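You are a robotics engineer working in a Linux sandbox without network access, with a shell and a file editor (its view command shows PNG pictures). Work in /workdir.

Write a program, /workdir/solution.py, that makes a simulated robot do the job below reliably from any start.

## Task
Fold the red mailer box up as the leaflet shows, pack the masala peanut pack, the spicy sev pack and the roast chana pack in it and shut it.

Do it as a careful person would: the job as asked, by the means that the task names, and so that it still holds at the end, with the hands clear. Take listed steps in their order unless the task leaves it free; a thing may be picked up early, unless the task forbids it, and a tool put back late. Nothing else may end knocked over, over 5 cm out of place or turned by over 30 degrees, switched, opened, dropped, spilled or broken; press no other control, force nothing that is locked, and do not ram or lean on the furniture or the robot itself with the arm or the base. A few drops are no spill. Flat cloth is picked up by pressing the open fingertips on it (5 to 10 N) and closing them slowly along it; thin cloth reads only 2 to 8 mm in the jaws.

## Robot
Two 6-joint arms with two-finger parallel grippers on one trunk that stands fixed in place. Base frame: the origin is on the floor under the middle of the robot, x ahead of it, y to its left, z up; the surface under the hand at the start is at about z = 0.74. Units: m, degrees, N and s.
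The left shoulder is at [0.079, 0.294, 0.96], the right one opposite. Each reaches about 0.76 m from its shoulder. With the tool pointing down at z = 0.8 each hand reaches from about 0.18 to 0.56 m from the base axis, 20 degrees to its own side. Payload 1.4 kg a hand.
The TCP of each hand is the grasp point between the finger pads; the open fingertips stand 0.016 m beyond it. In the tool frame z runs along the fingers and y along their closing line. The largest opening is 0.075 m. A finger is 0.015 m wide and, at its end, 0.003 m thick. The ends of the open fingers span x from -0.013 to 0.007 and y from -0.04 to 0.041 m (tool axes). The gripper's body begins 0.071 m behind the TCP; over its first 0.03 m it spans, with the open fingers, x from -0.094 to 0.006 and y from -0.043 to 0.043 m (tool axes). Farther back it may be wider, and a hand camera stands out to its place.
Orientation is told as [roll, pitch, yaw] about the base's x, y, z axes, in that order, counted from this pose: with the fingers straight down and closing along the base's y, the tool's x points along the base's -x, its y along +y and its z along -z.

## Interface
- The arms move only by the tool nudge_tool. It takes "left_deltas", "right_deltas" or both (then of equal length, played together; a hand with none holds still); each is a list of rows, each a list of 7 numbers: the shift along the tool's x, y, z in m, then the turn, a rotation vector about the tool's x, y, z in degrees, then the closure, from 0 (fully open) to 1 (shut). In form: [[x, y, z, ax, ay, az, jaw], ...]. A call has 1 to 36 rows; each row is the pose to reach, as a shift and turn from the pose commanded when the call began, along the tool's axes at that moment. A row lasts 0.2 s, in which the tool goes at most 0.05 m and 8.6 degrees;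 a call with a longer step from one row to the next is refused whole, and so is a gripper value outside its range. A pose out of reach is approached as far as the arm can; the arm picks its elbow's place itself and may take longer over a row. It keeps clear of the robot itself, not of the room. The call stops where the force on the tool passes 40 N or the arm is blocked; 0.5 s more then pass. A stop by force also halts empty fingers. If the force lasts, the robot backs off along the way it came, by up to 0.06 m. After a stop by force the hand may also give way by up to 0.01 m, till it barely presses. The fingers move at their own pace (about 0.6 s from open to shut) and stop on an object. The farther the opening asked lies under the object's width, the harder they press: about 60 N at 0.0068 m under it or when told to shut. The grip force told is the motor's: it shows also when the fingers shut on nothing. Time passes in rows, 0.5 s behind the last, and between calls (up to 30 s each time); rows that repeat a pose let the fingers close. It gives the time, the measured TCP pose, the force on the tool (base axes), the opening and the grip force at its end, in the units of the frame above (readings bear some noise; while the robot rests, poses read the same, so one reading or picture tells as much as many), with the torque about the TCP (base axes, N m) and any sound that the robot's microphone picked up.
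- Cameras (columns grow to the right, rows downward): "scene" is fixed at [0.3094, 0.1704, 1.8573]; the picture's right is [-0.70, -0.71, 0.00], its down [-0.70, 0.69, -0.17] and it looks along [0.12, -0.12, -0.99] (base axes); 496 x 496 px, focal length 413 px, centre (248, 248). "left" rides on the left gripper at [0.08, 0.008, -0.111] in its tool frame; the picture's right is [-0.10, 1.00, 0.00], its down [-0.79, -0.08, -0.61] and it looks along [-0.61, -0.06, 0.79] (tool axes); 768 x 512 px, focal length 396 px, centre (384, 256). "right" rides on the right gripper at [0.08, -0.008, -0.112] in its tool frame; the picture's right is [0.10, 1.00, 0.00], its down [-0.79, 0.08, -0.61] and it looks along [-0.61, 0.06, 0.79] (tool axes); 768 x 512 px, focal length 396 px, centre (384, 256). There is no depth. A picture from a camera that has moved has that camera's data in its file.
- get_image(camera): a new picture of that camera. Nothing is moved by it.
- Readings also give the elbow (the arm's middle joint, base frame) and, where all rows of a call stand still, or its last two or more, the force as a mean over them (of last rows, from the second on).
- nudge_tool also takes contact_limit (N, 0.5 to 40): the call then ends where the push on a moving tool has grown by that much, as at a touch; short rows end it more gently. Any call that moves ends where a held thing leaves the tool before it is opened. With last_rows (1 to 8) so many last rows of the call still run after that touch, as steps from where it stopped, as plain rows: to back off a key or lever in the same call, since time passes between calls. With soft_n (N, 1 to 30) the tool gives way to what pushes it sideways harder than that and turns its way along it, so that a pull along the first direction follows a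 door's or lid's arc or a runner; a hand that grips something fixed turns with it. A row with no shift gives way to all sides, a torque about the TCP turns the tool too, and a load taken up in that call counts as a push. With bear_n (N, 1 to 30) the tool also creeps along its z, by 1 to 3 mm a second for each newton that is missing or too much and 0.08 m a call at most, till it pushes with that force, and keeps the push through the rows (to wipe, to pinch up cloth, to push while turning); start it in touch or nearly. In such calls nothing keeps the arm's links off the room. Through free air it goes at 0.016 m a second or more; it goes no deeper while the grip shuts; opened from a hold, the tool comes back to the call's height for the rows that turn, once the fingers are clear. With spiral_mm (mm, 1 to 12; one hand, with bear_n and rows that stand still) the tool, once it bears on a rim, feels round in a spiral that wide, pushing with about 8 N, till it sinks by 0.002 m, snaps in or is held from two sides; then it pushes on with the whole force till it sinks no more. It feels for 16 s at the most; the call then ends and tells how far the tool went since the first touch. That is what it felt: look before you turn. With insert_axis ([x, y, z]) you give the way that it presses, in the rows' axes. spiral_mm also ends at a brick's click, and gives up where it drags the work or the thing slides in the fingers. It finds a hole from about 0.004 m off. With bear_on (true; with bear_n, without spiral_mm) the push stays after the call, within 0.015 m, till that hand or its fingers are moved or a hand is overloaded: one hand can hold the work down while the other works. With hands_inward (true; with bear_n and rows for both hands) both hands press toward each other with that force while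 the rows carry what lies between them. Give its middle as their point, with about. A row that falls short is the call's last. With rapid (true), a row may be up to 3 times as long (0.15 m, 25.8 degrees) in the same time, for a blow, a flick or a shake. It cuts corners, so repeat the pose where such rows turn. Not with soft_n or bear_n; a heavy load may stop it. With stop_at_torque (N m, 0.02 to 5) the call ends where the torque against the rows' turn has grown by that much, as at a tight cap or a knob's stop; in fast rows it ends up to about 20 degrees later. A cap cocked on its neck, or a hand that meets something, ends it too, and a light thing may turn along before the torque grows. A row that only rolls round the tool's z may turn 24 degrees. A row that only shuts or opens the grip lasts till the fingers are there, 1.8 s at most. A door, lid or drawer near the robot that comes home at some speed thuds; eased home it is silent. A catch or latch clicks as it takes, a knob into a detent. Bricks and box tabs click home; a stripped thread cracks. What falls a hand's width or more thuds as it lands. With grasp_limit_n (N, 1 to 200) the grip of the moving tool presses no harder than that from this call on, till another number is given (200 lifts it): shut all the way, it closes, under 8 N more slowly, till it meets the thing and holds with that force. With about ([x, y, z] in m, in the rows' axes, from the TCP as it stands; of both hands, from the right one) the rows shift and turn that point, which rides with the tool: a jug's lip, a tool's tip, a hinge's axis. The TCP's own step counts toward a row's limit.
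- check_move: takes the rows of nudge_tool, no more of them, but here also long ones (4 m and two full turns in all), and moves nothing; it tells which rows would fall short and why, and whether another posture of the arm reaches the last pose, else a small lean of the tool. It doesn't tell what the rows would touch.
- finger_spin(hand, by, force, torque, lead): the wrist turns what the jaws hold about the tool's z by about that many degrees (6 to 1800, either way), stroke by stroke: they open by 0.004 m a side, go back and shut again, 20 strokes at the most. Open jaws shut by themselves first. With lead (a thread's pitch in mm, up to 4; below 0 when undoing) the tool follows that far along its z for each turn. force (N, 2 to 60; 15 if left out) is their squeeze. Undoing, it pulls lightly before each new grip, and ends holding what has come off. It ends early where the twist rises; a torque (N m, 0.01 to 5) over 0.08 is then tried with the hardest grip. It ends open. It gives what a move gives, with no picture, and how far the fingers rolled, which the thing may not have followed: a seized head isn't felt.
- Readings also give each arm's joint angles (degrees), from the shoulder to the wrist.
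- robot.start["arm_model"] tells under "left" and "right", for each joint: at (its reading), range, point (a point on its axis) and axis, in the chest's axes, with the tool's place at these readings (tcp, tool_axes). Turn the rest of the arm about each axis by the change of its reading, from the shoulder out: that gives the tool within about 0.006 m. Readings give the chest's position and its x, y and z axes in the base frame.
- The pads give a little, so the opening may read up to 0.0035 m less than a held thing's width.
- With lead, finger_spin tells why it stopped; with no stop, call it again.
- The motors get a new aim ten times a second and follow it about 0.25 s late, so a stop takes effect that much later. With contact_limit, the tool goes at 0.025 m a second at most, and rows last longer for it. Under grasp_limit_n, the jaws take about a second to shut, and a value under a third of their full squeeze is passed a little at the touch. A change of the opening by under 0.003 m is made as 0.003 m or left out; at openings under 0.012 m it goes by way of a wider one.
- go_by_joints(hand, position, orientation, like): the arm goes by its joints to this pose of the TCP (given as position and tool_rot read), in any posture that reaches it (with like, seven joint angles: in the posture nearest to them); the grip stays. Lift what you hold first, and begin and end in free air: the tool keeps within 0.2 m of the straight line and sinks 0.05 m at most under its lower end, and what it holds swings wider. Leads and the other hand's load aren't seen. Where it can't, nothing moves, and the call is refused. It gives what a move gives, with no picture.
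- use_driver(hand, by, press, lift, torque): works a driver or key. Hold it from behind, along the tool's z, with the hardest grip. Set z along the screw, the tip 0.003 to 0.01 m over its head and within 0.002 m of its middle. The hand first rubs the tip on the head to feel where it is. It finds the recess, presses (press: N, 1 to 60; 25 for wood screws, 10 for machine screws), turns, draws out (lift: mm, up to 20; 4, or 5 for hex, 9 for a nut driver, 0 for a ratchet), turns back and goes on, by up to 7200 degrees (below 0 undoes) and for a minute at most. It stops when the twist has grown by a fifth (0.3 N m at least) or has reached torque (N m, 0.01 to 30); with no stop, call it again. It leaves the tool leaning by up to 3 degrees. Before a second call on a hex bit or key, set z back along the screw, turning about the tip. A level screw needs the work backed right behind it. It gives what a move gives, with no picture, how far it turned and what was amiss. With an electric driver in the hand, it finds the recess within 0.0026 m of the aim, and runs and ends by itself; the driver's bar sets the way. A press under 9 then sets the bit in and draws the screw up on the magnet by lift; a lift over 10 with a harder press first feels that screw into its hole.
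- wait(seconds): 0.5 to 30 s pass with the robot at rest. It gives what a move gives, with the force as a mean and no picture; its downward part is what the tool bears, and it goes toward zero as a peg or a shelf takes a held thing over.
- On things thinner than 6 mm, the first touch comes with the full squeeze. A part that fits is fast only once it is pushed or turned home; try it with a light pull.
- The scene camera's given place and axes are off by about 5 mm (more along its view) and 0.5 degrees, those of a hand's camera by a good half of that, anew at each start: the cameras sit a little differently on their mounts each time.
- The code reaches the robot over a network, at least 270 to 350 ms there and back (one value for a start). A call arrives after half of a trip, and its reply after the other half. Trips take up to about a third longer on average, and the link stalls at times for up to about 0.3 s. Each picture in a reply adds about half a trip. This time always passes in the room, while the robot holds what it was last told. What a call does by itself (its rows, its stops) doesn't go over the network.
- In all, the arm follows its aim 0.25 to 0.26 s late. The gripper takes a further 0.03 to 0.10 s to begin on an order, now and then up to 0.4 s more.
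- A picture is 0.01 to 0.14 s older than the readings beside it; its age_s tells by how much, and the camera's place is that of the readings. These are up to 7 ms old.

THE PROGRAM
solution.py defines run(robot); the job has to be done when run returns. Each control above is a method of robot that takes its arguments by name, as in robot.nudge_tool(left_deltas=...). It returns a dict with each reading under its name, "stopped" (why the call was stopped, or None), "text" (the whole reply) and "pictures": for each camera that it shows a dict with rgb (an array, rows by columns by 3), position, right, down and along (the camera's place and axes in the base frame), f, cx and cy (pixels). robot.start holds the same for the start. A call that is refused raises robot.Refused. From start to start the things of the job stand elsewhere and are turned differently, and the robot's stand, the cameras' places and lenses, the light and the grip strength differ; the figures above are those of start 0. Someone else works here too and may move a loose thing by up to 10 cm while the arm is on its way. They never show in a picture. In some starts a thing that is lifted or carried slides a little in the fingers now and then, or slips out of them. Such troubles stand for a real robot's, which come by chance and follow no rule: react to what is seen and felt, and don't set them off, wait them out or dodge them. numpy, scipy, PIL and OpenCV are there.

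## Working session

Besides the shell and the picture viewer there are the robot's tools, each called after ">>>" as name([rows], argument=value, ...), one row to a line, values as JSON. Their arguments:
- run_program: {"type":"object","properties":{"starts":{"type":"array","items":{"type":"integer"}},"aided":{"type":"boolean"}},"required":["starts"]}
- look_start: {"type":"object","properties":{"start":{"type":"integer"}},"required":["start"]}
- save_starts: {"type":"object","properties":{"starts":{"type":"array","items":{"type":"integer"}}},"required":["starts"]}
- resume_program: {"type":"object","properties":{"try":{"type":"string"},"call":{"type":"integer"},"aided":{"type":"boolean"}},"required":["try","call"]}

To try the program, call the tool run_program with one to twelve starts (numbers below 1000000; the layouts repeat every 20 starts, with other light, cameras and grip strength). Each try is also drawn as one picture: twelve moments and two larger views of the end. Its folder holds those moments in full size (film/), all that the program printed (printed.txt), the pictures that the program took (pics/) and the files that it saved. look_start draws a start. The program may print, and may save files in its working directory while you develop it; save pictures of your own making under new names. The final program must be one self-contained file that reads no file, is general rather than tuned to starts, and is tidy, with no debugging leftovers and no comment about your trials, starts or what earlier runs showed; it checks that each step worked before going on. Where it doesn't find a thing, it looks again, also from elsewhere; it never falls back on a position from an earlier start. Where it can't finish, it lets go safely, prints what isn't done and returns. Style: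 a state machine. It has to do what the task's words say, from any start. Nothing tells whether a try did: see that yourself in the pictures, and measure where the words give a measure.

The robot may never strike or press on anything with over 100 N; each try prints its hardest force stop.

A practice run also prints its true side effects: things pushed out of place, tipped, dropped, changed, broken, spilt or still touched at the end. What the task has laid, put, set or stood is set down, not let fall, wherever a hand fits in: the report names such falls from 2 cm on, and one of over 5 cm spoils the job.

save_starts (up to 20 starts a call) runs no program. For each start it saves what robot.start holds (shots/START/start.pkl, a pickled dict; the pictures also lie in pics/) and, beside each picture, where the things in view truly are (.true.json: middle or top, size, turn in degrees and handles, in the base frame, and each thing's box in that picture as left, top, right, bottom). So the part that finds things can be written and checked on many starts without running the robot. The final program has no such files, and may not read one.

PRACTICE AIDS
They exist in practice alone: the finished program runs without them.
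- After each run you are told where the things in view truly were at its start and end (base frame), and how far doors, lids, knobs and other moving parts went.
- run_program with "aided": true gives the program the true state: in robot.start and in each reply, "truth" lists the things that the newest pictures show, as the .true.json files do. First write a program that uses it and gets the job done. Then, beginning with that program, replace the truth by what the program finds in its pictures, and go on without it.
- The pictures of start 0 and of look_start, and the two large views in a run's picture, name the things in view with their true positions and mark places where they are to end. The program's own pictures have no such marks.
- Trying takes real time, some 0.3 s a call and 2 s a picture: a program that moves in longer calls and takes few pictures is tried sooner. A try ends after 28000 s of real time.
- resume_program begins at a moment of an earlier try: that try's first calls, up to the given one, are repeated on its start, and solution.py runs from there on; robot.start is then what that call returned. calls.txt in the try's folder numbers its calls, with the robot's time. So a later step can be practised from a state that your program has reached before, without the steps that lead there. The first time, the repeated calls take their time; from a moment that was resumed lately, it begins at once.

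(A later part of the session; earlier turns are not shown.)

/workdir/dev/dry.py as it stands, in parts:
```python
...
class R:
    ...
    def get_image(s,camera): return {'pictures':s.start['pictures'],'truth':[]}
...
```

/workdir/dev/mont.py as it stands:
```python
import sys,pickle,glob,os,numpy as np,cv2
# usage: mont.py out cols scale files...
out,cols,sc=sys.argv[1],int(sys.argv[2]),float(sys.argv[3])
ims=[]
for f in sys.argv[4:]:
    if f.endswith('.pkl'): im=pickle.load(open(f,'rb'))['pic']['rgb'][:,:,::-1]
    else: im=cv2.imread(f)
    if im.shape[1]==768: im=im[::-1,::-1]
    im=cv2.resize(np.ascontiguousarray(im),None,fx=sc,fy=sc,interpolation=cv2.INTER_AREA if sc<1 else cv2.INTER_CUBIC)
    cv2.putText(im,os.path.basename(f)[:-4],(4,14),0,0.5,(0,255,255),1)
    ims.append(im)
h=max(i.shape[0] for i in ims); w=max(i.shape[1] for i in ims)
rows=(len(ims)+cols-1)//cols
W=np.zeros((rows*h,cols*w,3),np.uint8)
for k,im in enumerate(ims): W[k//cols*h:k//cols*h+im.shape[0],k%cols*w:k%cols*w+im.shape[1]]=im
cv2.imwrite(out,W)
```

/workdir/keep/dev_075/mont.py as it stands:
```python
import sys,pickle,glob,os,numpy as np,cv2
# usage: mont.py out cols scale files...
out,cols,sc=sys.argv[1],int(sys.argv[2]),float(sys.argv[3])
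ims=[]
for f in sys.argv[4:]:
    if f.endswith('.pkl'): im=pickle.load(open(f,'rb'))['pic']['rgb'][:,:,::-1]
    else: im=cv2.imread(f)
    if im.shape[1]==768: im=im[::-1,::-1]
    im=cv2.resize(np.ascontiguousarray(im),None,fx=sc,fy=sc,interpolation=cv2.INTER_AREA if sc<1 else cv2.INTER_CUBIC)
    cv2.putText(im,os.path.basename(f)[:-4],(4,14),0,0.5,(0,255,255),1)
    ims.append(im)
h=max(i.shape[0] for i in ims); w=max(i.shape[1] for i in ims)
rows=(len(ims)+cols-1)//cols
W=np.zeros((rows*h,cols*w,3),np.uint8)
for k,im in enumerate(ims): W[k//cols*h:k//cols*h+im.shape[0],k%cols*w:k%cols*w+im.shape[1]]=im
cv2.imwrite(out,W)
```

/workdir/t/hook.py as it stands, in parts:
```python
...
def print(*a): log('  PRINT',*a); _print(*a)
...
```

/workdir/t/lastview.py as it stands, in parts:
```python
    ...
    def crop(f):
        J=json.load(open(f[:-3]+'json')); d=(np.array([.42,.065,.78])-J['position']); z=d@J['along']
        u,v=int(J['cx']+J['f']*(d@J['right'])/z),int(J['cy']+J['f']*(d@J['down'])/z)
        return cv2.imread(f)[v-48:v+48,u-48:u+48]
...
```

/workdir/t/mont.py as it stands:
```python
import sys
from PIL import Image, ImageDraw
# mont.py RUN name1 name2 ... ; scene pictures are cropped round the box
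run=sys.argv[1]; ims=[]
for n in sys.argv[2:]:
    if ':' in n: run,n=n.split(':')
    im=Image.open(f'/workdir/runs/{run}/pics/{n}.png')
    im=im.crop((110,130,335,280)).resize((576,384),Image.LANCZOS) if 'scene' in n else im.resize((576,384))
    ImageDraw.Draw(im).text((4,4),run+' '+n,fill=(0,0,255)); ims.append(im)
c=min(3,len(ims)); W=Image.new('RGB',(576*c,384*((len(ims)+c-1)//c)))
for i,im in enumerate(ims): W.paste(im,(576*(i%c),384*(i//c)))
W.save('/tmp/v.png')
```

```bash
cd /workdir && sed -n 1,330p src/a_arms.py
```

```text
"""Fold the red mailer box up, pack the three snack packs in it and shut it.

Lengths are in mm, angles in degrees and forces in N; only the calls to the robot use metres.
The box frame has its origin under the middle of the base, X towards the lid and Y to the left.
"""
import re
from collections import Counter, namedtuple
from dataclasses import dataclass, replace

import cv2
import numpy as np
from scipy.ndimage import map_coordinates
from scipy.optimize import least_squares
from scipy.spatial.distance import cdist
from scipy.spatial.transform import Rotation


class Trouble(Exception):
    """A step did not go as planned."""


# ------------------------------------------------------------------------------------ geometry

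def vec(*values):
    return np.array(values, float)


def unit(v):
    return v / np.linalg.norm(v)


def sind(angle):
    return np.sin(np.radians(angle))


def cosd(angle):
    return np.cos(np.radians(angle))


def heading(v):
    return np.degrees(np.arctan2(v[1], v[0]))


def turn(v):
    """The rotation matrix of a rotation vector."""
    angle = np.linalg.norm(v)
    if angle < 1e-9:
        return np.eye(3)
    K = np.array([[0, -v[2], v[1]], [v[2], 0, -v[0]], [-v[1], v[0], 0]]) / angle
    return np.eye(3) + sind(angle) * K + (1 - cosd(angle)) * K @ K


def rot(axis, angle):
    return turn(unit(axis) * angle)


def turn_of(R):
    return Rotation.from_matrix(R).as_rotvec(degrees=True)


EX, EY, EZ = np.eye(3)
TABLE = 740.0


# ---------------------------------------------------------------------------------------- arms

HANDS = ('left', 'right')
SIDE = {'left': 1, 'right': -1}
OPEN = 75.0
MOST_ROWS = 36
TIP = vec(0, 0, 16)
DOWN = np.diag([-1.0, 1, -1])
JOINT_LOW = vec(-148, -88, 2, -88, 2, -118)
JOINT_HIGH = vec(173, 118, 175, 88, 178, 118)
JOINT_STIFFNESS = vec(80, 80, 80, 10, 10, 10) * 1000  # N mm per radian


def tool(azimuth, slope, roll=0):
    """Fingers towards the azimuth, sloping down; without roll they close level, camera behind."""
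    return rot(EZ, azimuth) @ rot(EY, slope - 90) @ DOWN @ rot(EZ, roll)


def foot(hand):
    """Where the arm's first axis passes the shoulder."""
    return vec(60, 300 * SIDE[hand], 960)


def forward(hand, q):
    """The TCP, the tool's axes, and a point and the axis of each joint."""
    s = SIDE[hand]
    out = vec(cosd(q[0]), -s * sind(q[0]), 0)
    across = vec(-out[1], out[0], 0)

    def link(angle):
        return sind(angle) * out + cosd(angle) * EZ

    shoulder = foot(hand) + 20 * out
    elbow = shoulder + 264 * link(q[1])
    bend = elbow + 245 * link(q[1] + q[2]) + 60 * link(q[1] + q[2] - 90)
    pitch = q[1] + q[2] + q[3]
    wrist, up = bend + 74 * link(pitch), link(pitch - 90)
    z = rot(s * up, q[4] - 90) @ link(pitch)
    x = rot(-s * z, q[5]) @ -up
    points = np.array([foot(hand), shoulder, elbow, bend, wrist, wrist])
    axes = np.array([-s * EZ, across, across, across, s * up, -s * z])
    return wrist + 166 * z + 44 * x, np.c_[x, np.cross(z, x), z], points, axes


def inverse(hand, tcp, R):
    """The joint angles for a pose of the tool; one that is too far gives a stretched arm."""
    s, z = SIDE[hand], R[:, 2]
    wrist = tcp + R @ vec(-44, 0, -166) - foot(hand)
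    out = unit(wrist * (1, 1, 0))
    pitch = np.arctan2(-z[2], z @ out)
    r, h = wrist @ out - 20 - 74 * np.cos(pitch), wrist[2] + 74 * np.sin(pitch)
    upper, fore, span = 264, np.hypot(245, 60), np.hypot(r, h)
    first = np.arctan2(h, r) + np.arccos(np.clip(
        (upper ** 2 + span ** 2 - fore ** 2) / (2 * upper * span), -1, 1))
    second = np.arctan2(h - upper * np.sin(first), r - upper * np.cos(first)) - np.arctan2(60, 245)
    unrolled = -(np.sin(pitch) * out + np.cos(pitch) * EZ)
    return np.degrees([
        -s * np.arctan2(out[1], out[0]), np.pi / 2 - first, first - second, pitch + second,
        np.pi / 2 + s * np.arcsin(np.clip(z @ np.cross(EZ, out), -1, 1)),
        -s * np.arctan2(np.cross(unrolled, R[:, 0]) @ z, unrolled @ R[:, 0])])


def read_pose(reading, hand):
    R = Rotation.from_euler('xyz', reading[hand + '_tool_rot'], degrees=True).as_matrix() @ DOWN
    return vec(*reading[hand + '_position']) * 1000, R


def read_joints(reading, hand):
    return np.delete(reading[hand + '_joint angles'], 2)


def true_pose(reading, hand, offset):
    """The pose of the tool, given how far each joint is from its reading."""
    q, (p, R) = read_joints(reading, hand), read_pose(reading, hand)
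    (p0, R0), (p1, R1) = forward(hand, q)[:2], forward(hand, q + offset)[:2]
    return p + p1 - p0, R1 @ R0.T @ R


@dataclass
class Aim:
    """Where the point `at` of the tool is to be, how the tool is turned, and what it pushes with.

    gap is the opening of the jaws (None keeps it) and pace the longest row on the way there.
    """
    point: np.ndarray
    R: np.ndarray
    at: np.ndarray = (0, 0, 16)
    push: np.ndarray = (0, 0, 0)
    gap: float = None
    pace: float = None

    def __post_init__(self):
        self.point, self.at, self.push = vec(*self.point), vec(*self.at), vec(*self.push)

    @property
    def tcp(self):
        return self.point - self.R @ self.at

    def but(self, **changes):
        return replace(self, **{'gap': None, 'pace': None, **changes})

    def shifted(self, by, **changes):
        return self.but(point=self.point + by, **changes)

    def turned(self, pivot, R, **changes):
        return self.but(point=pivot + R @ (self.point - pivot), R=R @ self.R, **changes)


def leeway(hand, aim):
    """How many degrees the aim leaves to a joint's limit or to a nearly stretched elbow."""
    q = inverse(hand, aim.tcp, aim.R)
    return min((q - JOINT_LOW).min(), (JOINT_HIGH - q).min(), q[2] - 25)


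def drawn_in(hand, aim):
    """The aim, moved towards the shoulder if the arm would have to stretch for it."""
    inward = unit((foot(hand) - aim.point) * (1, 1, 0))
    aims = [aim.shifted(way * inward) for way in range(0, 200, 10)]
    return next((aim for aim in aims if inverse(hand, aim.tcp, aim.R)[2] > 42), aim)


def between(first, last, count):
    """Rows in even steps from one place, turn and opening to another."""
    (p0, R0, gap0), (p, R, gap) = first, last
    return [(p0 + (p - p0) * k, R0 @ turn(turn_of(R0.T @ R) * k), gap0 + (gap - gap0) * k)
            for k in np.arange(1, count + 1) / count]


class Arms:
    """Moves the two soft arms by aims in true room coordinates."""

    def __init__(self, robot):
        self.robot, self.reading = robot, robot.start
        self.offset = {hand: np.zeros(6) for hand in HANDS}
        self.sent = {hand: read_pose(self.reading, hand) for hand in HANDS}
        self.gap = {hand: min(OPEN, self.width(hand)) for hand in HANDS}
        self.aim = {hand: Aim(*self.sent[hand], at=(0, 0, 0)) for hand in HANDS}
        self.unsure, self.clicks = set(HANDS), 0

    def width(self, hand):
        return self.reading[hand + '_grip_width'] * 1000

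    def here(self, hand, **changes):
        """The hand's last aim, moved to where the hand has got to and without a push."""
        p, R = true_pose(self.reading, hand, self.offset[hand])
        return self.aim[hand].but(**{'point': p + R @ self.aim[hand].at, 'push': (0, 0, 0), **changes})

    def where(self, hand):
        return self.here(hand).point

    def joints(self, hand, aim):
        """Joint angles for an aim; at a joint's limit the tool leans so as to keep to the point."""
        low, high = JOINT_LOW + self.offset[hand], JOINT_HIGH + self.offset[hand]
        low[2] = 20
        q = inverse(hand, aim.tcp, aim.R)
        if np.all((low < q) & (q < high)):
            return q

        def miss(q):
            p, R = forward(hand, q)[:2]
            return np.r_[p + R @ aim.at - aim.point, 0.5 * turn_of(R @ aim.R.T)]

        best = least_squares(miss, np.clip(q, low + 1, high - 1), bounds=(low, high), xtol=1e-4)
        if np.linalg.norm(best.fun[3:]) > 0.5 * 20:
            raise Trouble(f'the {hand} hand cannot reach {aim.point.round()}')
        return best.x

    def command(self, hand, aim):
        """The pose to ask for, so that the joints give way to the aim under its push."""
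        q = self.joints(hand, aim)
        _, _, points, axes = forward(hand, q)
        give = np.degrees(np.cross(axes, aim.point - points) @ aim.push / JOINT_STIFFNESS)
        return forward(hand, np.clip(q + give - self.offset[hand], JOINT_LOW, JOINT_HIGH))[:2]

    def rows(self, hand, aims, pace, bend):
        """The poses and openings, row by row, that lead through the aims."""
        rows = [(*self.sent[hand], self.gap[hand])]
        for aim in aims:
            (p0, R0, gap), (p, R) = rows[-1], self.command(hand, aim)
            count = max(1, np.linalg.norm(p - p0) / (aim.pace or pace), np.linalg.norm(turn_of(R0.T @ R)) / bend)
            rows += between(rows[-1], (p, R, gap if aim.gap is None else aim.gap), int(np.ceil(count)))
        return rows[1:]

    def play(self, paths, pace=40, bend=8, rest=0, **options):
        """Take the hands through their aims side by side."""
        rows = {hand: self.rows(hand, aims, pace, bend) for hand, aims in paths.items()}
        self.aim.update({hand: aims[-1] for hand, aims in paths.items()})
        count = max(map(len, rows.values())) + rest
        self.send({hand: path + path[-1:] * (count - len(path)) for hand, path in rows.items()}, **options)

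    def nudge(self, rows, **options):
        """Make one call of the rows, and return why it was stopped, if it was."""
        deltas = {}
        for hand, path in rows.items():
            p0, R0 = self.sent[hand]
            deltas[hand + '_deltas'] = [
                np.r_[R0.T @ (p - p0) / 1000, turn_of(R0.T @ R), np.clip(1 - gap / OPEN, 0, 1)].tolist()
                for p, R, gap in path]
        try:
            self.reading = self.robot.nudge_tool(**deltas, **options)
        except self.robot.Refused as refusal:
            raise Trouble(f'a move was refused: {refusal}')
        self.clicks += str(self.reading.get('heard')).count('click')
        misses = re.findall(r'short by ([\d.]+) m and ([\d.]+) degrees', self.reading['text'])
        if misses:
            self.unsure |= set(rows)
        too_far = any(float(way) > 0.02 or float(angle) > 8 for way, angle in misses)
        return self.reading['stopped'] or 'a pose is out of reach' * too_far

    def send(self, rows, holding=False, **options):
        """Send rows; a stop is trouble, unless card merely slid from between the fingers."""
        while count := min(MOST_ROWS, *map(len, rows.values())):
            stop = self.nudge({hand: path[:count] for hand, path in rows.items()}, **options)
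            slid = 'left the tool' in stop and not holding and re.search(r'row (\d+)', stop)
            if slid:
                count, holding = max(1, int(slid[1])), True
            for hand, path in rows.items():
                *self.sent[hand], self.gap[hand] = path[count - 1]
                rows[hand] = path[count:]
            if stop:
                meant, self.sent = self.sent, {hand: read_pose(self.reading, hand) for hand in HANDS}
                self.unsure |= set(HANDS)
                if not slid:
                    raise Trouble(stop)
                for hand in sorted(HANDS, key=rows.__contains__):
                    self.resume(hand, meant[hand])

    def resume(self, hand, pose):
        """A stop takes the push off both hands; give one its command back."""
        count = 3 + int(np.linalg.norm(pose[0] - self.sent[hand][0]) / 12)
        self.send({hand: between((*self.sent[hand], self.gap[hand]), (*pose, self.gap[hand]), count)}, holding=True)

    def move(self, hand, *aims, **how):
        self.play({hand: aims}, **how)

    def jaws(self, hand, gap, force=200):
        """Open or shut the fingers where they are, and wait for them."""
        self.send({hand: [(*self.sent[hand], gap)]}, grasp_limit_n=force)

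    def settle(self, hand):
        """Command the pose that the hand has, so that later shifts count from a known pose."""
        p, R = read_pose(self.reading, hand)
        angles = Rotation.from_matrix(R @ DOWN).as_euler('xyz', degrees=True)
        try:
            self.reading = self.robot.go_by_joints(
                hand=hand, position=(p / 1000).tolist(), orientation=angles.tolist(),
                like=list(self.reading[hand + '_joint angles']))
        except self.robot.Refused:
            return
        self.sent[hand] = p, R
        self.unsure.discard(hand)

    def swing(self, **goals):
        """Move through free air, along straight lines in the joints."""
        paths = {}
        for hand, aims in goals.items():
            if hand in self.unsure:
                self.settle(hand)
            q0, paths[hand] = inverse(hand, *self.sent[hand]) + self.offset[hand], []
            for aim in aims:
                q, (p0, R0) = self.joints(hand, aim), forward(hand, q0)[:2]
                n = int(np.ceil(max(1, np.linalg.norm(aim.tcp - p0) / 38, np.abs(q - q0).max() / 10,
                                    np.linalg.norm(turn_of(R0.T @ aim.R)) / 7.4)))
                paths[hand] += [Aim(*forward(hand, q0 + (q - q0) * k / n)[:2], (0, 0, 0), gap=aim.gap)
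                                for k in range(1, n)] + [aim]
                q0 = q
```

```bash
cd /workdir && sed -n 1,470p src/d_job.py
```

```text
# ------------------------------------------------------------------------------- ways to stand

OTHER = {'left': 'right', 'right': 'left'}
HOME = {'left': Aim((390, 440, 945), tool(-62, 62), gap=OPEN), 'right': Aim((330, -215, 945), tool(62, 60), gap=OPEN)}

# Where the box is put so that the arms reach what they fold: x, y and yaw.
TURNING_PLACE = vec(390, 190)
WALL_POSE = vec(410, 114, 93)
SIDE_POSE = {'left': vec(400, 190, 12), 'right': vec(375, 190, -3)}
FLAP_POSE = {'left': vec(412, 70, 28), 'right': vec(415, 140, -20)}
SHUT_POSE = vec(401, 64, 27)

# Views of the flat blank from which an arm's errors show best: azimuth, slope, roll and distance.
SURVEY = {'left': ((-80, 55, -20, 370), (-100, 95, 20, 310), (-10, 90, 0, 310), (100, 110, 10, 320)),
          'right': ((90, 55, 0, 390), (60, 50, -90, 340), (50, 70, -20, 320), (110, 35, 90, 370))}
PLACES_IN_BOX = dict(zip(TINTS, (33, -33, 0)))
UPRIGHT, SHUT = {'front': 90, 'back': 90.5}, {'lid': 91, 'tuck': 88}

# The way of the lid down: its angle, that of the tuck flap, and how far along and off the flap the finger is.
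# The flap is bent only once the lid's crease resists enough for the lid not to run ahead.
CLOSING = ((-20, 0, 43, 3), (-5, 0, 43, 3), (8, 0, 44, 2), (17, 77, 45, 0), (25, 88, 43, 0), (32, 99, 40, 0),
           (39, 108, 38, 0), (46, 113, 37, 0), (53, 114, 37, 0), (59, 114, 36, 0), (67, 111, 33, 0))


def gaze(point, azimuth, slope, roll, distance):
    """The aim at which a hand's camera has the point in view, clear of the fingers."""
    return Aim(point, tool(azimuth, slope, roll), vec(80, 0, -111) + distance * vec(-sind(26), 0, cosd(26)), gap=OPEN)


def steep(hand, points):
    """The steepest way in which the hand easily points at all these places."""
    azimuth = heading(np.mean(points, 0) - foot(hand))
    for slope in range(85, 34, -5):
        if all(leeway(hand, Aim(p + z * EZ, tool(azimuth, slope))) > 14 for p in points for z in (0, 40)):
            return tool(azimuth, slope)
    raise Trouble(f'the box is beyond the reach of the {hand} hand')


def scoop(hand, lean, tilt=24, yaw=0):
    """The tool as it comes at the hand's wall from outside, leaning back to get under it."""
    return rot(EZ, SIDE[hand] * yaw) @ rot(EY, SIDE[hand] * lean) @ tool(-90, 90 - tilt)


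def leaning_out(hand, lean, slope=65):
    """The tool as it comes at the hand's side wall from outside."""
    return rot(EX, -SIDE[hand] * lean) @ tool(0, slope)


def lower_pad(hand):
    return vec(5, SIDE[hand] * OPEN / 2, 16)


def pack_grip(place, yaw):
    """The aims over a lying pack and at it, with the least sideways lean in which the right hand reaches them."""
    choices = []
    for azimuth, cost in ((yaw % 180, 0), (yaw % 180 - 180, 12)):
        along = vec(cosd(azimuth), sind(azimuth), 0)
        outward = np.sign(np.cross(along, EZ) @ (place - foot('right')))
        for lean in range(0, 50, 3):
            grip = Aim(place + 5 * EZ, rot(along, -outward * lean) @ tool(azimuth, 65))
            over = grip.shifted(90 * EZ - 40 * along).turned(place, rot(along, -outward * 8))
            if all(leeway('right', grip.shifted(z * EZ)) > 8 for z in (0, 75)):
                choices.append((lean + cost, drawn_in('right', over).but(gap=64), grip))
    require(choices, 'a pack lies out of reach')
    return min(choices, key=lambda choice: choice[0])[1:]


def closed_side(side):
    return {f'{side} {part}': angle
            for part, angle in (('outer', 90), ('top', 86), ('inner', 94), ('front ear', 90), ('back ear', 90))}


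def require(condition, complaint):
    if not condition:
        raise Trouble(complaint)


class Job:
    """The moves that fold and pack the box; each step begins and ends with both hands free."""

    def __init__(self, robot):
        self.arms, self.box = Arms(robot), Box(0, 0, 0)
        self.eyes = Eyes(robot, self.arms, self.box)
        self.found, self.creased, self.packed, self.folds, self.repeats = False, False, set(), Counter(), 0
        self.front_leans, self.taken_at = False, None

    # ---- what has been seen and heard

    def is_at(self, pose, within):
        return np.linalg.norm((self.box.pose - pose) * (1, 1, 1.5)) < within

    def is_folded(self, **least):
        return all(self.box.angles[name] > angle for name, angle in least.items())

    def is_front_up(self):
        """Whether the front wall has been folded far enough; it leans out once a hand has held the base behind it."""
        return self.is_folded(front=60 if self.front_leans else 79) or self.is_folded(back=50)

    def is_back_up(self):
        """Whether the back wall has been folded far enough; a lid that is hardly bent back speaks against it."""
        if self.box.pose[2] < 45 or self.folds['back'] > 2:
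            return self.is_folded(back=50)
        return self.is_folded(back=82 if self.box.angles['lid'] < -28 else 88)

    def is_closed(self, side):
        outer, top, inner = (self.box.angles[f'{side} {part}'] for part in ('outer', 'top', 'inner'))
        return self.is_locked(side) or (outer > 80 and top + inner > 165)

    def is_locked(self, side):
        return self.arms.clicks >= (2 if side == 'left' else 4)

    def is_square(self, side):
        """Whether a wing will pass inside its side; one that has been squeezed again and again may do with less."""
        least = 78 if self.creased else 91 - 2.5 * self.folds[f'{side} wing']
        return self.box.angles[f'{side} wing'] > least

    def is_tuck_in(self):
        return self.is_folded(lid=65, tuck=72)

    def is_ajar(self):
        return self.is_folded(lid=-10, tuck=30) and not self.is_tuck_in()

    def is_shut(self):
        return self.is_tuck_in() and self.is_folded(lid=86) and self.eyes.doubt['lid'] < 4

    # ---- small moves

    def park(self, *hands):
        self.arms.swing(**{hand: [HOME[hand]] for hand in hands or HANDS})

    def inspect(self, slip=5):
        self.park()
        for side in filter(self.is_locked, HANDS):
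            self.eyes.fix(closed_side(side) | (UPRIGHT if side == 'right' else {}))
        if self.found:
            self.eyes.look('scene', *HANDS, slip=slip)

    def confirm(self, hand):
        require(self.eyes.look('scene', hand) < 15, 'the box has been moved')

    def hover(self, hand, *aims):
        """Go to a place above the box and make sure that the box is still where it was."""
        self.arms.swing(**{hand: aims})
        self.confirm(hand)

    def press(self, force, confirm=False, **spots):
        """Set the shut fingertips down and lean on them."""
        arms = self.arms
        arms.swing(**{hand: [aim.shifted(45 * EZ, gap=0)] for hand, aim in spots.items()})
        if confirm:
            self.confirm(next(iter(spots)))
        arms.play({hand: [aim.shifted(12 * EZ), aim.shifted(-4 * EZ, push=-EZ, pace=4)]
                   for hand, aim in spots.items()}, pace=15)
        for share in (0.5, 1):
            arms.play({hand: [arms.here(hand, push=-share * force * EZ)] for hand in spots}, pace=12)

    def lift(self, *hands, by=45):
        """Take the weight off the fingertips and raise them."""
        self.arms.play({hand: [self.arms.here(hand).shifted(z * EZ) for z in (0, 12, by)] for hand in hands}, pace=20)

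    def lean(self, hand, force, pace=12):
        self.arms.move(hand, self.arms.here(hand, push=-force * EZ), pace=pace)

    def pinch(self, hand, force):
        self.arms.jaws(hand, 0, force)
        require(self.arms.width(hand) > 1, f'the {hand} hand has missed the card')

    def let_go(self, hand):
        self.lean(hand, 0, 15)
        self.arms.jaws(hand, 30)
        clear = self.arms.aim[hand].shifted(70 * EZ)
        self.arms.move(hand, clear, clear.shifted(self.box.R @ vec(-20, SIDE[hand] * 45, 35)))

    def back_off(self):
        """After trouble: let go, draw the hands out and up, and look at the box afresh."""
        arms, eyes = self.arms, self.eyes
        if self.taken_at and arms.width('right') > 30:
            self.put_back()
        self.taken_at = None
        for hand in HANDS:
            arms.settle(hand)
            arms.jaws(hand, min(OPEN, max(arms.width(hand) + 10, 15)))
        for hand in HANDS:
            here = arms.here(hand)
            out = here.shifted(-50 * here.R[:, 2])
            up = out.shifted(max(0, TABLE + 200 - out.point[2]) * EZ)
            if here.point[2] < TABLE + 190:
                arms.move(hand, drawn_in(hand, out), drawn_in(hand, up), pace=20)
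        eyes.doubt.update({name: max(doubt, 12) for name, doubt in eyes.doubt.items() if doubt > 2})
        self.inspect(slip=15)

    # ---- finding the box and bringing it where it is needed

    def find_blank(self):
        self.park()
        for camera in ('scene', *HANDS):
            try:
                return self.eyes.find_blank(camera)
            except Trouble:
                continue
        raise Trouble('no camera shows the flat box')

    def survey(self):
        """Look at the blank from all round, which shows how each arm and its camera are off."""
        self.find_blank()
        for hand in HANDS:
            views = []
            for view in SURVEY[hand]:
                aim = gaze(self.box.origin, *view)
                if leeway(hand, aim) > 2:
                    self.arms.swing(**{hand: [aim]})
                    self.eyes.look(hand, slip=8)
                    views.append(self.eyes.views[hand])
            require(views, f'the box is beyond the reach of the {hand} hand')
            self.eyes.find_fingers(views)
            self.park(hand)
        self.found = True

    def shove(self, poses):
        """Slide and turn the flat blank through these poses under two pressing fingertips."""
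        box = self.box
        poses = np.vstack([box.pose] + [np.linspace(a, b, 2 + int(np.linalg.norm((b - a) * (1, 1, 2)) / 20))[1:]
                                        for a, b in zip([box.pose] + poses, poses)])
        grip = rot(EZ, -(box.pose[2] + poses[-1, 2]) / 2) @ vec(0, 105, 0)
        tracks = {hand: np.array([Box(*pose).world(SIDE[hand] * grip + CARD * EZ) for pose in poses])
                  for hand in HANDS}
        self.press(12, True, **{hand: Aim(track[0], steep(hand, track)) for hand, track in tracks.items()})
        self.arms.play({hand: [self.arms.aim[hand].shifted((p - track[0]), push=12 * (0.5 * unit(way) - EZ))
                               for p, way in zip(track, np.gradient(track, axis=0))]
                        for hand, track in tracks.items()}, pace=60)
        self.lift(*HANDS)
        box.place(*poses[-1])
        self.eyes.look('scene', 'left', slip=20)

    def place_blank(self):
        """Turn the blank in strokes, clear of the tray, till its lid points to the left."""
        for _ in range(6):
            if self.is_at(WALL_POSE, 14):
                return
            now, left = self.box.pose[2], WALL_POSE[2] - self.box.pose[2]
            then = now + np.clip(left + np.clip(left, -5, 5), -55, 55)
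            poses = [vec(*TURNING_PLACE, now + 1), vec(*TURNING_PLACE, min(then, 80))] if now < 70 else []
            self.shove(poses + [vec(*WALL_POSE[:2], then)] * int(then > 80))

    def carry(self, hand, goal):
        """Slide the box to a pose by the wall that the hand pinches."""
        box, held = self.box, self.arms.aim[hand]
        grip, R = box.local(held.point), box.R.T @ held.R
        self.arms.move(hand, *[Box(*pose).aim(grip, R) for pose in np.linspace(box.pose, goal, 7)[1:]],
                       pace=25, bend=6)
        box.place(*goal)
        self.eyes.look('scene', OTHER[hand], slip=10, tilt=1)

    def carry_by_front(self, pose):
        arms, box, R, grip = self.arms, self.box, rot(EY, -11) @ tool(-90, 84), vec(-64, 25, 38)
        over = [box.aim((130, 0, 270), tool(-90, 60))] * int(box.pose[2] > 45)
        self.hover('left', *over, box.aim(grip + (10, 0, 190), tool(-90, 66)), box.aim(grip + (-8, 0, 120), R, gap=60))
        arms.move('left', box.aim(grip + (-8, 0, 45), R), box.aim(grip, R), pace=20)
        self.pinch('left', 25)
        self.eyes.expect({'front': 78}, 6)
        self.carry('left', pose)
        arms.jaws('left', 38)
        arms.move('left', box.aim(grip + (-15, 0, 90), R), box.aim(grip + (-10, 60, 170), R))
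        if pose[2] > 45:
            arms.swing(left=[box.aim((130, 0, 270), tool(-90, 60))])

    def at_side(self, hand, z, **more):
        """The aim that has a finger on either side of the hand's side wall, clear of a folded wing."""
        x = -18 if self.box.angles[f'{hand} wing'] > 45 else 8
        return self.box.aim((x, SIDE[hand] * 89.7, z), tool(0, 65), **more)

    def straddle(self, hand, z):
        aside = self.box.R @ vec(-30, SIDE[hand] * 20, 0)
        self.hover(hand, self.at_side(hand, 170, gap=38).shifted(aside), self.at_side(hand, 95, gap=38))
        self.arms.move(hand, self.at_side(hand, 60), self.at_side(hand, z), pace=20)

    def carry_by_side(self, pose):
        self.straddle('left', 27)
        self.pinch('left', 40)
        self.carry('left', pose)

    def bring_box(self, pose):
        """See to it that the box stands at a pose, by the means that its shape allows."""
        if pose is None or self.is_at(pose, 28) or self.is_tuck_in():
            return
        if self.is_closed('left'):
            self.carry_by_side(pose)
            self.let_go('left')
        elif self.is_folded(front=55):
            self.carry_by_front(pose)
        else:
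            self.place_blank()
        self.inspect()
        require(self.is_at(pose, 40), 'the box does not go where it is needed')

    # ---- front and back wall

    def round_wall(self, hand, angle, radius, push=0, lean=52, gap=0):
        """The aim that has the fingertip behind the hand's wall when that stands at an angle."""
        out = SIDE[hand] * EX
        along, normal = out * cosd(angle) + EZ * sind(angle), EZ * cosd(angle) - out * sind(angle)
        return self.box.aim(HALF_X * out + (0, 20, CARD / 2) + radius * along - 4 * normal, scoop(hand, lean),
                            push * normal, at=lower_pad(hand) if gap else TIP, gap=gap)

    def wall_angle(self, hand):
        """The angle of the hand's wall, from where the fingertip behind it is."""
        x, _, z = self.box.local(self.arms.where(hand)) * (SIDE[hand], 1, 1) - (HALF_X, 0, CARD / 2)
        return (heading((x, z)) + np.degrees(4 / max(np.hypot(x, z), 10))) % 360

    def drive(self, hand, first, last, aim, push):
        """Sweep a wall up to an angle, pushing harder for as long as the finger lags; return the push."""
        for _ in range(4):
            angles = np.linspace(first, last, int(abs(last - first) / 12) + 2)[1:]
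            self.arms.move(hand, *[aim(angle, push) for angle in angles], pace=18)
            first = self.wall_angle(hand)
            if last - first < 5 or push >= 12:
                break
            push = min(12, push + 0.16 * (last - first))
        return push

    def overfold(self, hand, first, push, forces, goal, radii):
        """Fold a wall so far over the base that it springs back to upright: sweep it over, then press it down."""
        def aim(angle, push, radius=radii[0]):
            return self.round_wall(hand, angle, radius, push, np.interp(angle, (90, 150), (52, 30)))

        self.drive(hand, first, 126, aim, push)
        for force in forces:
            self.arms.move(hand, aim(min(self.wall_angle(hand) + 5, 160), force, radii[1]), pace=10)
            if self.wall_angle(hand) > goal + 6 * self.repeats:
                break
        self.arms.move(hand, aim(140, 0), aim(115, 0), self.round_wall(hand, 80, 60),
                       self.round_wall(hand, 50, 110), pace=20)

    def feel_table(self, point, R):
        """Touch the table with the left hand's lower pad, and return the height that it reads there."""
        def aim(z, **more):
            return self.box.aim(point + z * EZ, R, at=lower_pad('left'), **more)

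        self.arms.swing(left=[aim(45, gap=OPEN)])
        self.arms.move('left', aim(12), aim(-4, push=-EZ, pace=4), pace=15, rest=1)
        return self.box.local(self.arms.where('left'))[2] * EZ

    def tuck_edge(self, angles=()):
        R, t = self.box.panel('tuck', angles)
        return R @ vec(289, 20, 0) + t

    def flick(self):
        """Lift the tuck flap's edge by friction on one corner of a pad, so far that it stays up a little."""
        arms, box, pad, edge = self.arms, self.box, lower_pad('left'), self.tuck_edge()
        level = self.feel_table(edge * (1, 1, 0) + 14 * EX, scoop('left', 10, 24, 13))
        arms.move('left', box.aim(edge * (1, 1, 0) + level, scoop('left', 10, 24, 13), (-8, 0, -1.5), at=pad), pace=7)
        beside, aims = box.local(arms.where('left')) - edge, []
        for back, lid, tuck, lift in ((3, 5, 3, 1), (5, 11, 6, 1.6), (6, 19, 8, 2.2), (6, 27, 8, 2.5)):
            angles = {'back': back, 'lid': lid, 'tuck': tuck}
            R = scoop('left', 10 + 0.3 * (back + lid + tuck), 24, 13)
            push = box.panel('tuck', angles)[0] @ (-8, 0, lift)
            aims.append(box.aim(self.tuck_edge(angles) + beside, R, push, at=pad))
        self.eyes.expect({'back': 0}, 1)
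        self.eyes.expect({'lid': 6, 'tuck': 0}, 5)
        if beside[0] > -14:
            arms.move('left', *aims)
        here = box.local(arms.where('left'))
        arms.move('left', box.aim(here, scoop('left', 25), at=pad),
                  box.aim((330, 20, max(0.7 * here[2], 30)), scoop('left', 35), at=pad))
        self.eyes.look('scene', 'left')

    def raise_lid(self, first, last, radius):
        """With the lower finger under the tuck flap, swing the lid and the back wall up."""
        self.arms.move('left', *[self.round_wall('left', angle, np.interp(angle, (15, 50), radius), 1.2, 55, OPEN)
                                 for angle in np.linspace(first, last, int((last - first) / 12) + 1)], pace=25)

    def prop_lid(self):
        """Bend the back crease so that the lid stands off the table."""
        arms, box = self.arms, self.box
        self.press(23, True, right=box.aim((-30, 20, CARD), scoop('right', 30, 15)))
        for _ in range(4):
            if self.tuck_edge()[2] < 7:
                self.flick()
        require(self.tuck_edge()[2] > 5, 'the tuck flap does not come off the table')
        level = self.feel_table(vec(309, 20, 0), scoop('left', 57))
        level += np.clip(self.tuck_edge()[2] / 2 - 3, 0.5, 10) * EZ
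        arms.move('left', *[box.aim(vec(x, 20, 0) + level, scoop('left', 57), at=lower_pad('left'))
                            for x in (309, 260)], pace=8)
        self.eyes.expect({'back': 14, 'lid': 9}, 7)
        self.raise_lid(8, 58 + 4 * self.repeats, (200, 200))
        arms.move('left', *[self.round_wall('left', angle, radius, gap=OPEN)
                            for angle, radius in ((35, 205), (20, 220), (20, 255), (35, 275))])
        self.lift('right')

    def scoop_front(self):
        """Tip the blank over its propped back wall, get under the front wall and raise it."""
        arms, box = self.arms, self.box

        def aim(angle, radius, push=0):
            return self.round_wall('right', angle, radius, push, gap=OPEN)

        spot, R = box.panel('back')[0] @ vec(45, 20, 0) + HALF_X * EX, scoop('left', 5, 15)
        self.hover('left', box.aim(spot + 90 * EZ, R, gap=0))
        arms.move('left', box.aim(spot + 12 * EZ, R), box.aim((*spot[:2], 4), R, -5 * EZ, pace=6))
        arms.swing(right=[aim(25, 130)])
        arms.move('right', aim(11, 82), aim(16, 45), pace=20)
        self.lift('left', by=60)
        self.press(24, left=box.aim((20, 10, CARD), scoop('left', 36, 15)))
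        self.eyes.expect({'front': 86, 'left front ear': -25, 'right front ear': -25})
        push = self.drive('right', 16, 72, lambda angle, push: aim(angle, 48, push * min(1, angle / 30)), 6)
        arms.move('right', aim(45, 50), aim(24, 70), aim(24, 95))
        return push

    def fold_front(self):
        """Fold the front wall. One that stands already gives way easily; a full push would slide over its edge."""
        arms, box = self.arms, self.box
        if self.is_folded(front=25):
            push, radii = np.interp(box.angles['front'], (35, 65), (5, 1.5)), (45, 50)
            self.press(24, True, left=box.aim((20, 10, CARD), scoop('left', 36, 15)))
            self.eyes.expect({'front': 86, 'left front ear': -25, 'right front ear': -25})
            arms.swing(right=[self.round_wall('right', 25, 130)])
        else:
            push, radii = self.scoop_front() - 1, (52, 52)
        arms.move('right', self.round_wall('right', 24, 95, lean=48), self.round_wall('right', 22, 58, lean=50))
        self.overfold('right', 25, push, (10, 13, 16, 19, 22, 25), 154, radii)
        self.lift('left', by=90)

    def fold_back(self):
        """Fold the back wall, while the right hand holds the base down and leans out of the lid's way."""
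        arms, box, eyes, angle = self.arms, self.box, self.eyes, self.box.angles['back']

        def leaning(lean, force):
            return upright.but(R=box.R @ scoop('right', lean, 22), push=-force * EZ)

        arms.swing(left=[self.round_wall('left', min(angle, 40), 275, gap=OPEN)])
        self.hover('right', box.aim((-100, 20, 150), scoop('right', 20, 22), gap=0),
                   box.aim((-18, 0, 95), scoop('right', 4, 22)))
        self.front_leans = True
        self.press(22, right=box.aim((-18, 0, CARD), scoop('right', 0, 22)))
        upright = arms.aim['right']
        eyes.expect({'front': 66, 'left front ear': -15, 'right front ear': -15}, 10)
        arms.move('right', leaning(32, 22))
        eyes.look('scene', 'left')
        eyes.expect({'back': 85, 'lid': -35, 'left back ear': -38, 'right back ear': -38})
        eyes.expect({'front': 70, 'left front ear': -16, 'right front ear': -16}, 10)
        if angle < 50:
            slope = max(15, angle + 0.6 * box.angles['lid'])
            arms.move('left', *[self.round_wall('left', slope - 10, radius, 0, 55, OPEN) for radius in (245, 172)])
            self.raise_lid(slope, 110, (172, 184))
            arms.move('left', *[self.round_wall('left', *at, gap=OPEN) for at in ((85, 190), (55, 200), (42, 245))])
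        arms.move('left', *[self.round_wall('left', *at, lean=57) for at in ((38, 245), (30, 130), (42, 58))])
        self.overfold('left', 50, 6.5, (14, 19, 23, 26, 29, 32, 34), 163, (52, 59))
        self.folds['back'] += 1
        arms.move('right', leaning(32, 15), leaning(40, 15), pace=15, rest=2)
        arms.move('right', leaning(0, 12), bend=5)
        self.lift('right', by=100)
        arms.swing(left=[box.aim((260, 20, 130), scoop('left', 45))])

    # ---- ears and side walls

    def hold_front(self, angle):
        """Pinch the front wall with the right hand, set it to an angle and lean on it."""
        def aim(height, **more):
            wall = rot(EY, angle - 90)
            return self.box.aim(vec(-HALF_X, -55, CARD / 2) + wall @ (height * EZ), wall @ tool(90, 56), **more)

        self.hover('right', aim(120, gap=52))
        self.arms.move('right', aim(80), aim(32), pace=20)
        self.pinch('right', 30)
        self.lean('right', 15)
        self.eyes.expect({'front': angle}, min(4, self.eyes.doubt['front'] + 1))

    def fold_ear(self, hand, wall):
```

```bash
cd /workdir && python t/mont.py 143_start113 135_scene 142_scene 143_left 166_scene 167_left 168_right
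```

```text
(no output)
```

View /tmp/v.png

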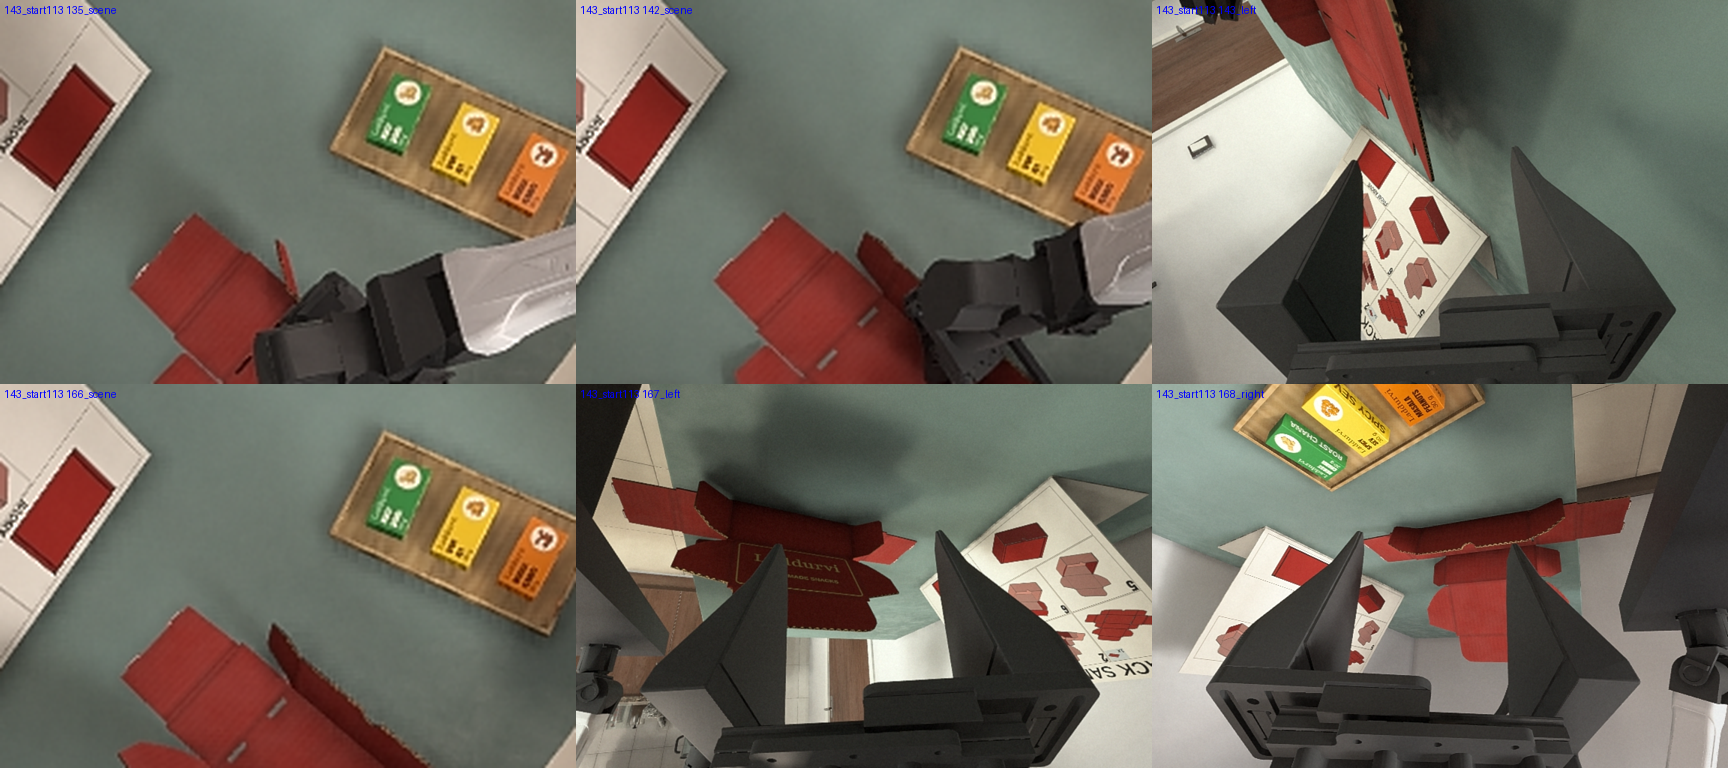

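```bash
cd /workdir && cat > solution.py <<'E'
def run(robot):
    print(robot.start['text'][:1500])
    for c in ('scene', 'left', 'right'):
        robot.get_image(camera=c)
E
```

```text
(no output)
```

>>> resume_program(try="143_start113", call=131)

```text
start 113: the program ran to its end; ended at 252 s after 3 calls; force stops 0; side effects: gift is still touched; gift flap is still touched; picture: runs/144_start113/film.png
truly, at the start (base frame, m): red mailer box middle [0.375, 0.12, 0.741], turned -86.0 degrees; masala peanut pack middle [0.376, -0.196, 0.757], turned -81.0 degrees; red mailer box inside top [0.379, 0.12, 0.743], turned -86.0 degrees; spicy sev pack middle [0.45, -0.18, 0.757], turned -78.0 degrees; roast chana pack middle [0.525, -0.164, 0.757], turned -75.0 degrees; red mailer box front wall middle [0.286, 0.113, 0.741], turned to 0.0 degrees (shut 90.0, open 0.0); red mailer box right front ear middle [0.296, -0.002, 0.741], turned to -0.0 degrees (shut 90.0, open 0.0); red mailer box right outer wall middle [0.384, -0.006, 0.741], turned to -0.0 degrees (shut 90.0, open 0.0); red mailer box right wall top middle [0.387, -0.042, 0.741], turned to 0.0 degrees (shut 90.0, open 0.0); red mailer box back wall middle [0.463, 0.127, 0.741], turned to -0.0 degrees (shut 90.0, open 0.0); red mailer box right back ear middle [0.471, 0.012, 0.741], turned to 0.0 degrees (shut 90.0, open 0.0); red mailer box left front ear middle [0.278, 0.228, 0.741], turned to -0.0 degrees (shut 90.0, open 0.0); red mailer box right inner wall middle [0.39, -0.077, 0.741], turned to 0.0 degrees (shut 90.0, open 0.0); red mailer box left outer wall middle [0.365, 0.245, 0.741], turned to -0.0 degrees (shut 90.0, open 0.0); red mailer box left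 wall top middle [0.362, 0.281, 0.741], turned to 0.0 degrees (shut 90.0, open 0.0); red mailer box left back ear middle [0.453, 0.241, 0.741], turned to 0.0 degrees (shut 90.0, open 0.0)
truly, at the end (base frame, m): red mailer box middle [0.399, 0.12, 0.742], turned -2.0 degrees; masala peanut pack middle [0.376, -0.196, 0.757], turned -81.0 degrees; red mailer box inside top [0.399, 0.124, 0.743], turned -2.0 degrees; spicy sev pack middle [0.45, -0.18, 0.757], turned -78.0 degrees; roast chana pack middle [0.525, -0.164, 0.757], turned -75.0 degrees; red mailer box lid middle [0.404, 0.218, 0.846], turned to -41.0 degrees (shut 90.0, open 0.0); red mailer box front wall middle [0.396, 0.054, 0.773], turned to 72.2 degrees (shut 90.0, open 0.0); red mailer box back wall middle [0.402, 0.178, 0.774], turned to 87.1 degrees (shut 90.0, open 0.0); red mailer box tuck flap middle [0.406, 0.277, 0.905], turned to -1.3 degrees (shut 90.0, open 0.0); red mailer box left lid wing middle [0.298, 0.223, 0.846], turned to 0.1 degrees (shut 90.0, open 0.0); red mailer box left front ear middle [0.283, 0.051, 0.769], turned to -19.2 degrees (shut 90.0, open 0.0); red mailer box left outer wall middle [0.273, 0.126, 0.742], turned to 0.1 degrees (shut 90.0, open 0.0); red mailer box right front ear middle [0.51, 0.041, 0.769], turned to -19.2 degrees (shut 90.0, open 0.0); red mailer box right outer wall middle [0.525, 0.115, 0.742], turned to 0.1 degrees (shut 90.0, open 0.0); red mailer box right lid wing middle [0.51, 0.214, 0.846], turned to 0.1 degrees (shut 90.0, open 0.0); red mailer box right back ear middle [0.512, 0.19, 0.772], turned to -39.9 degrees (shut 90.0, open 0.0)
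truly, parts that move: red mailer box front wall turns from 90 (shut) to 0 (open) degrees: 0 at the start, 0 to 154.8 on the way, 72.2 at the end; red mailer box right front ear turns from 90 (shut) to 0 (open) degrees: -0 at the start, -53.9 to 0.3 on the way, -19.2 at the end; red mailer box right outer wall turns from 90 (shut) to 0 (open) degrees: -0 at the start, -0 to 1 on the way, 0.1 at the end; red mailer box right wall top turns from 90 (shut) to 0 (open) degrees: 0 at the start, 0 to 0 on the way, 0 at the end; red mailer box back wall turns from 90 (shut) to 0 (open) degrees: -0 at the start, -0 to 159.4 on the way, 87.1 at the end; red mailer box right back ear turns from 90 (shut) to 0 (open) degrees: 0 at the start, -72.8 to 0.2 on the way, -39.9 at the end; red mailer box left front ear turns from 90 (shut) to 0 (open) degrees: -0 at the start, -53.9 to 0.1 on the way, -19.2 at the end; red mailer box right inner wall turns from 90 (shut) to 0 (open) degrees: 0 at the start, 0 to 0 on the way, 0 at the end
time: 250.4
left_position: [0.3797, 0.2501, 0.8276]
left_tool_rot: [-53.3, -14.0, 13.8]
left_wrist_force: [-0.2, -0.1, 0.3]
left_wrist_torque: [-0.02, 0.02, 0.01]
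left_grip_width: 0.0
left_grip_force: 38.0
left_joint angles: [-15.3, 26.1, 0.0, 126.5, 15.4, 36.4, -2.5]
left_elbow: [0.1911, 0.3359, 1.197]
right_position: [0.401, 0.0881, 0.7571]
right_tool_rot: [-0.2, -20.6, -3.6]
right_wrist_force: [0.0, 1.4, -0.6]
right_wrist_torque: [0.07, -0.02, 0.0]
right_grip_width: 0.0
right_grip_force: 39.0
right_joint angles: [50.3, 61.9, 0.0, 61.2, 44.5, 106.6, 52.1]
right_elbow: [0.222, -0.1049, 1.0838]
right joints allow a turn about the tool's z of: [60.0, -170.0]
the right forearm leant on something, up to 12 N
chest position: [0.0001, -0.0001, 0.9599]
chest axes: [[1.0, 0.0, 0.0], [0.0, 1.0, 0.0], [0.0, 0.0, 1.0]]
stops so far: 1
stopped in row 6 (right hand): the arm was blocked (forearm on something outside); the commanded pose is now the measured one
```

```bash
cd /workdir && cp keep/final_140.py solution.py && cmp solution.py runs/143_start113/solution.py && echo restored; ls -d runs/144*; ls runs/144*/pics
```

```text
restored
runs/144_start113
165_scene.json
165_scene.png
166_left.json
166_left.png
167_right.json
167_right.png
```

```bash
cd /workdir && cmp solution.py keep/final_140.py && echo "solution = final_140"; python - <<'E'
from PIL import Image
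R='/workdir/runs/144_start113/pics/'
a=Image.open(R+'165_scene.png'); print(a.size)
a=a.crop((130,150,380,400)).resize((700,700),Image.LANCZOS)
b=Image.open(R+'166_left.png').resize((525,350)); c=Image.open(R+'167_right.png').resize((525,350))
W=Image.new('RGB',(1225,700)); W.paste(a,(0,0)); W.paste(b,(700,0)); W.paste(c,(700,350)); W.save('/tmp/v.png')
E
grep -rl "leant" runs/*/printed.txt 2>/dev/null | head
```

```text
solution = final_140
(496, 496)
runs/144_start113/printed.txt
```

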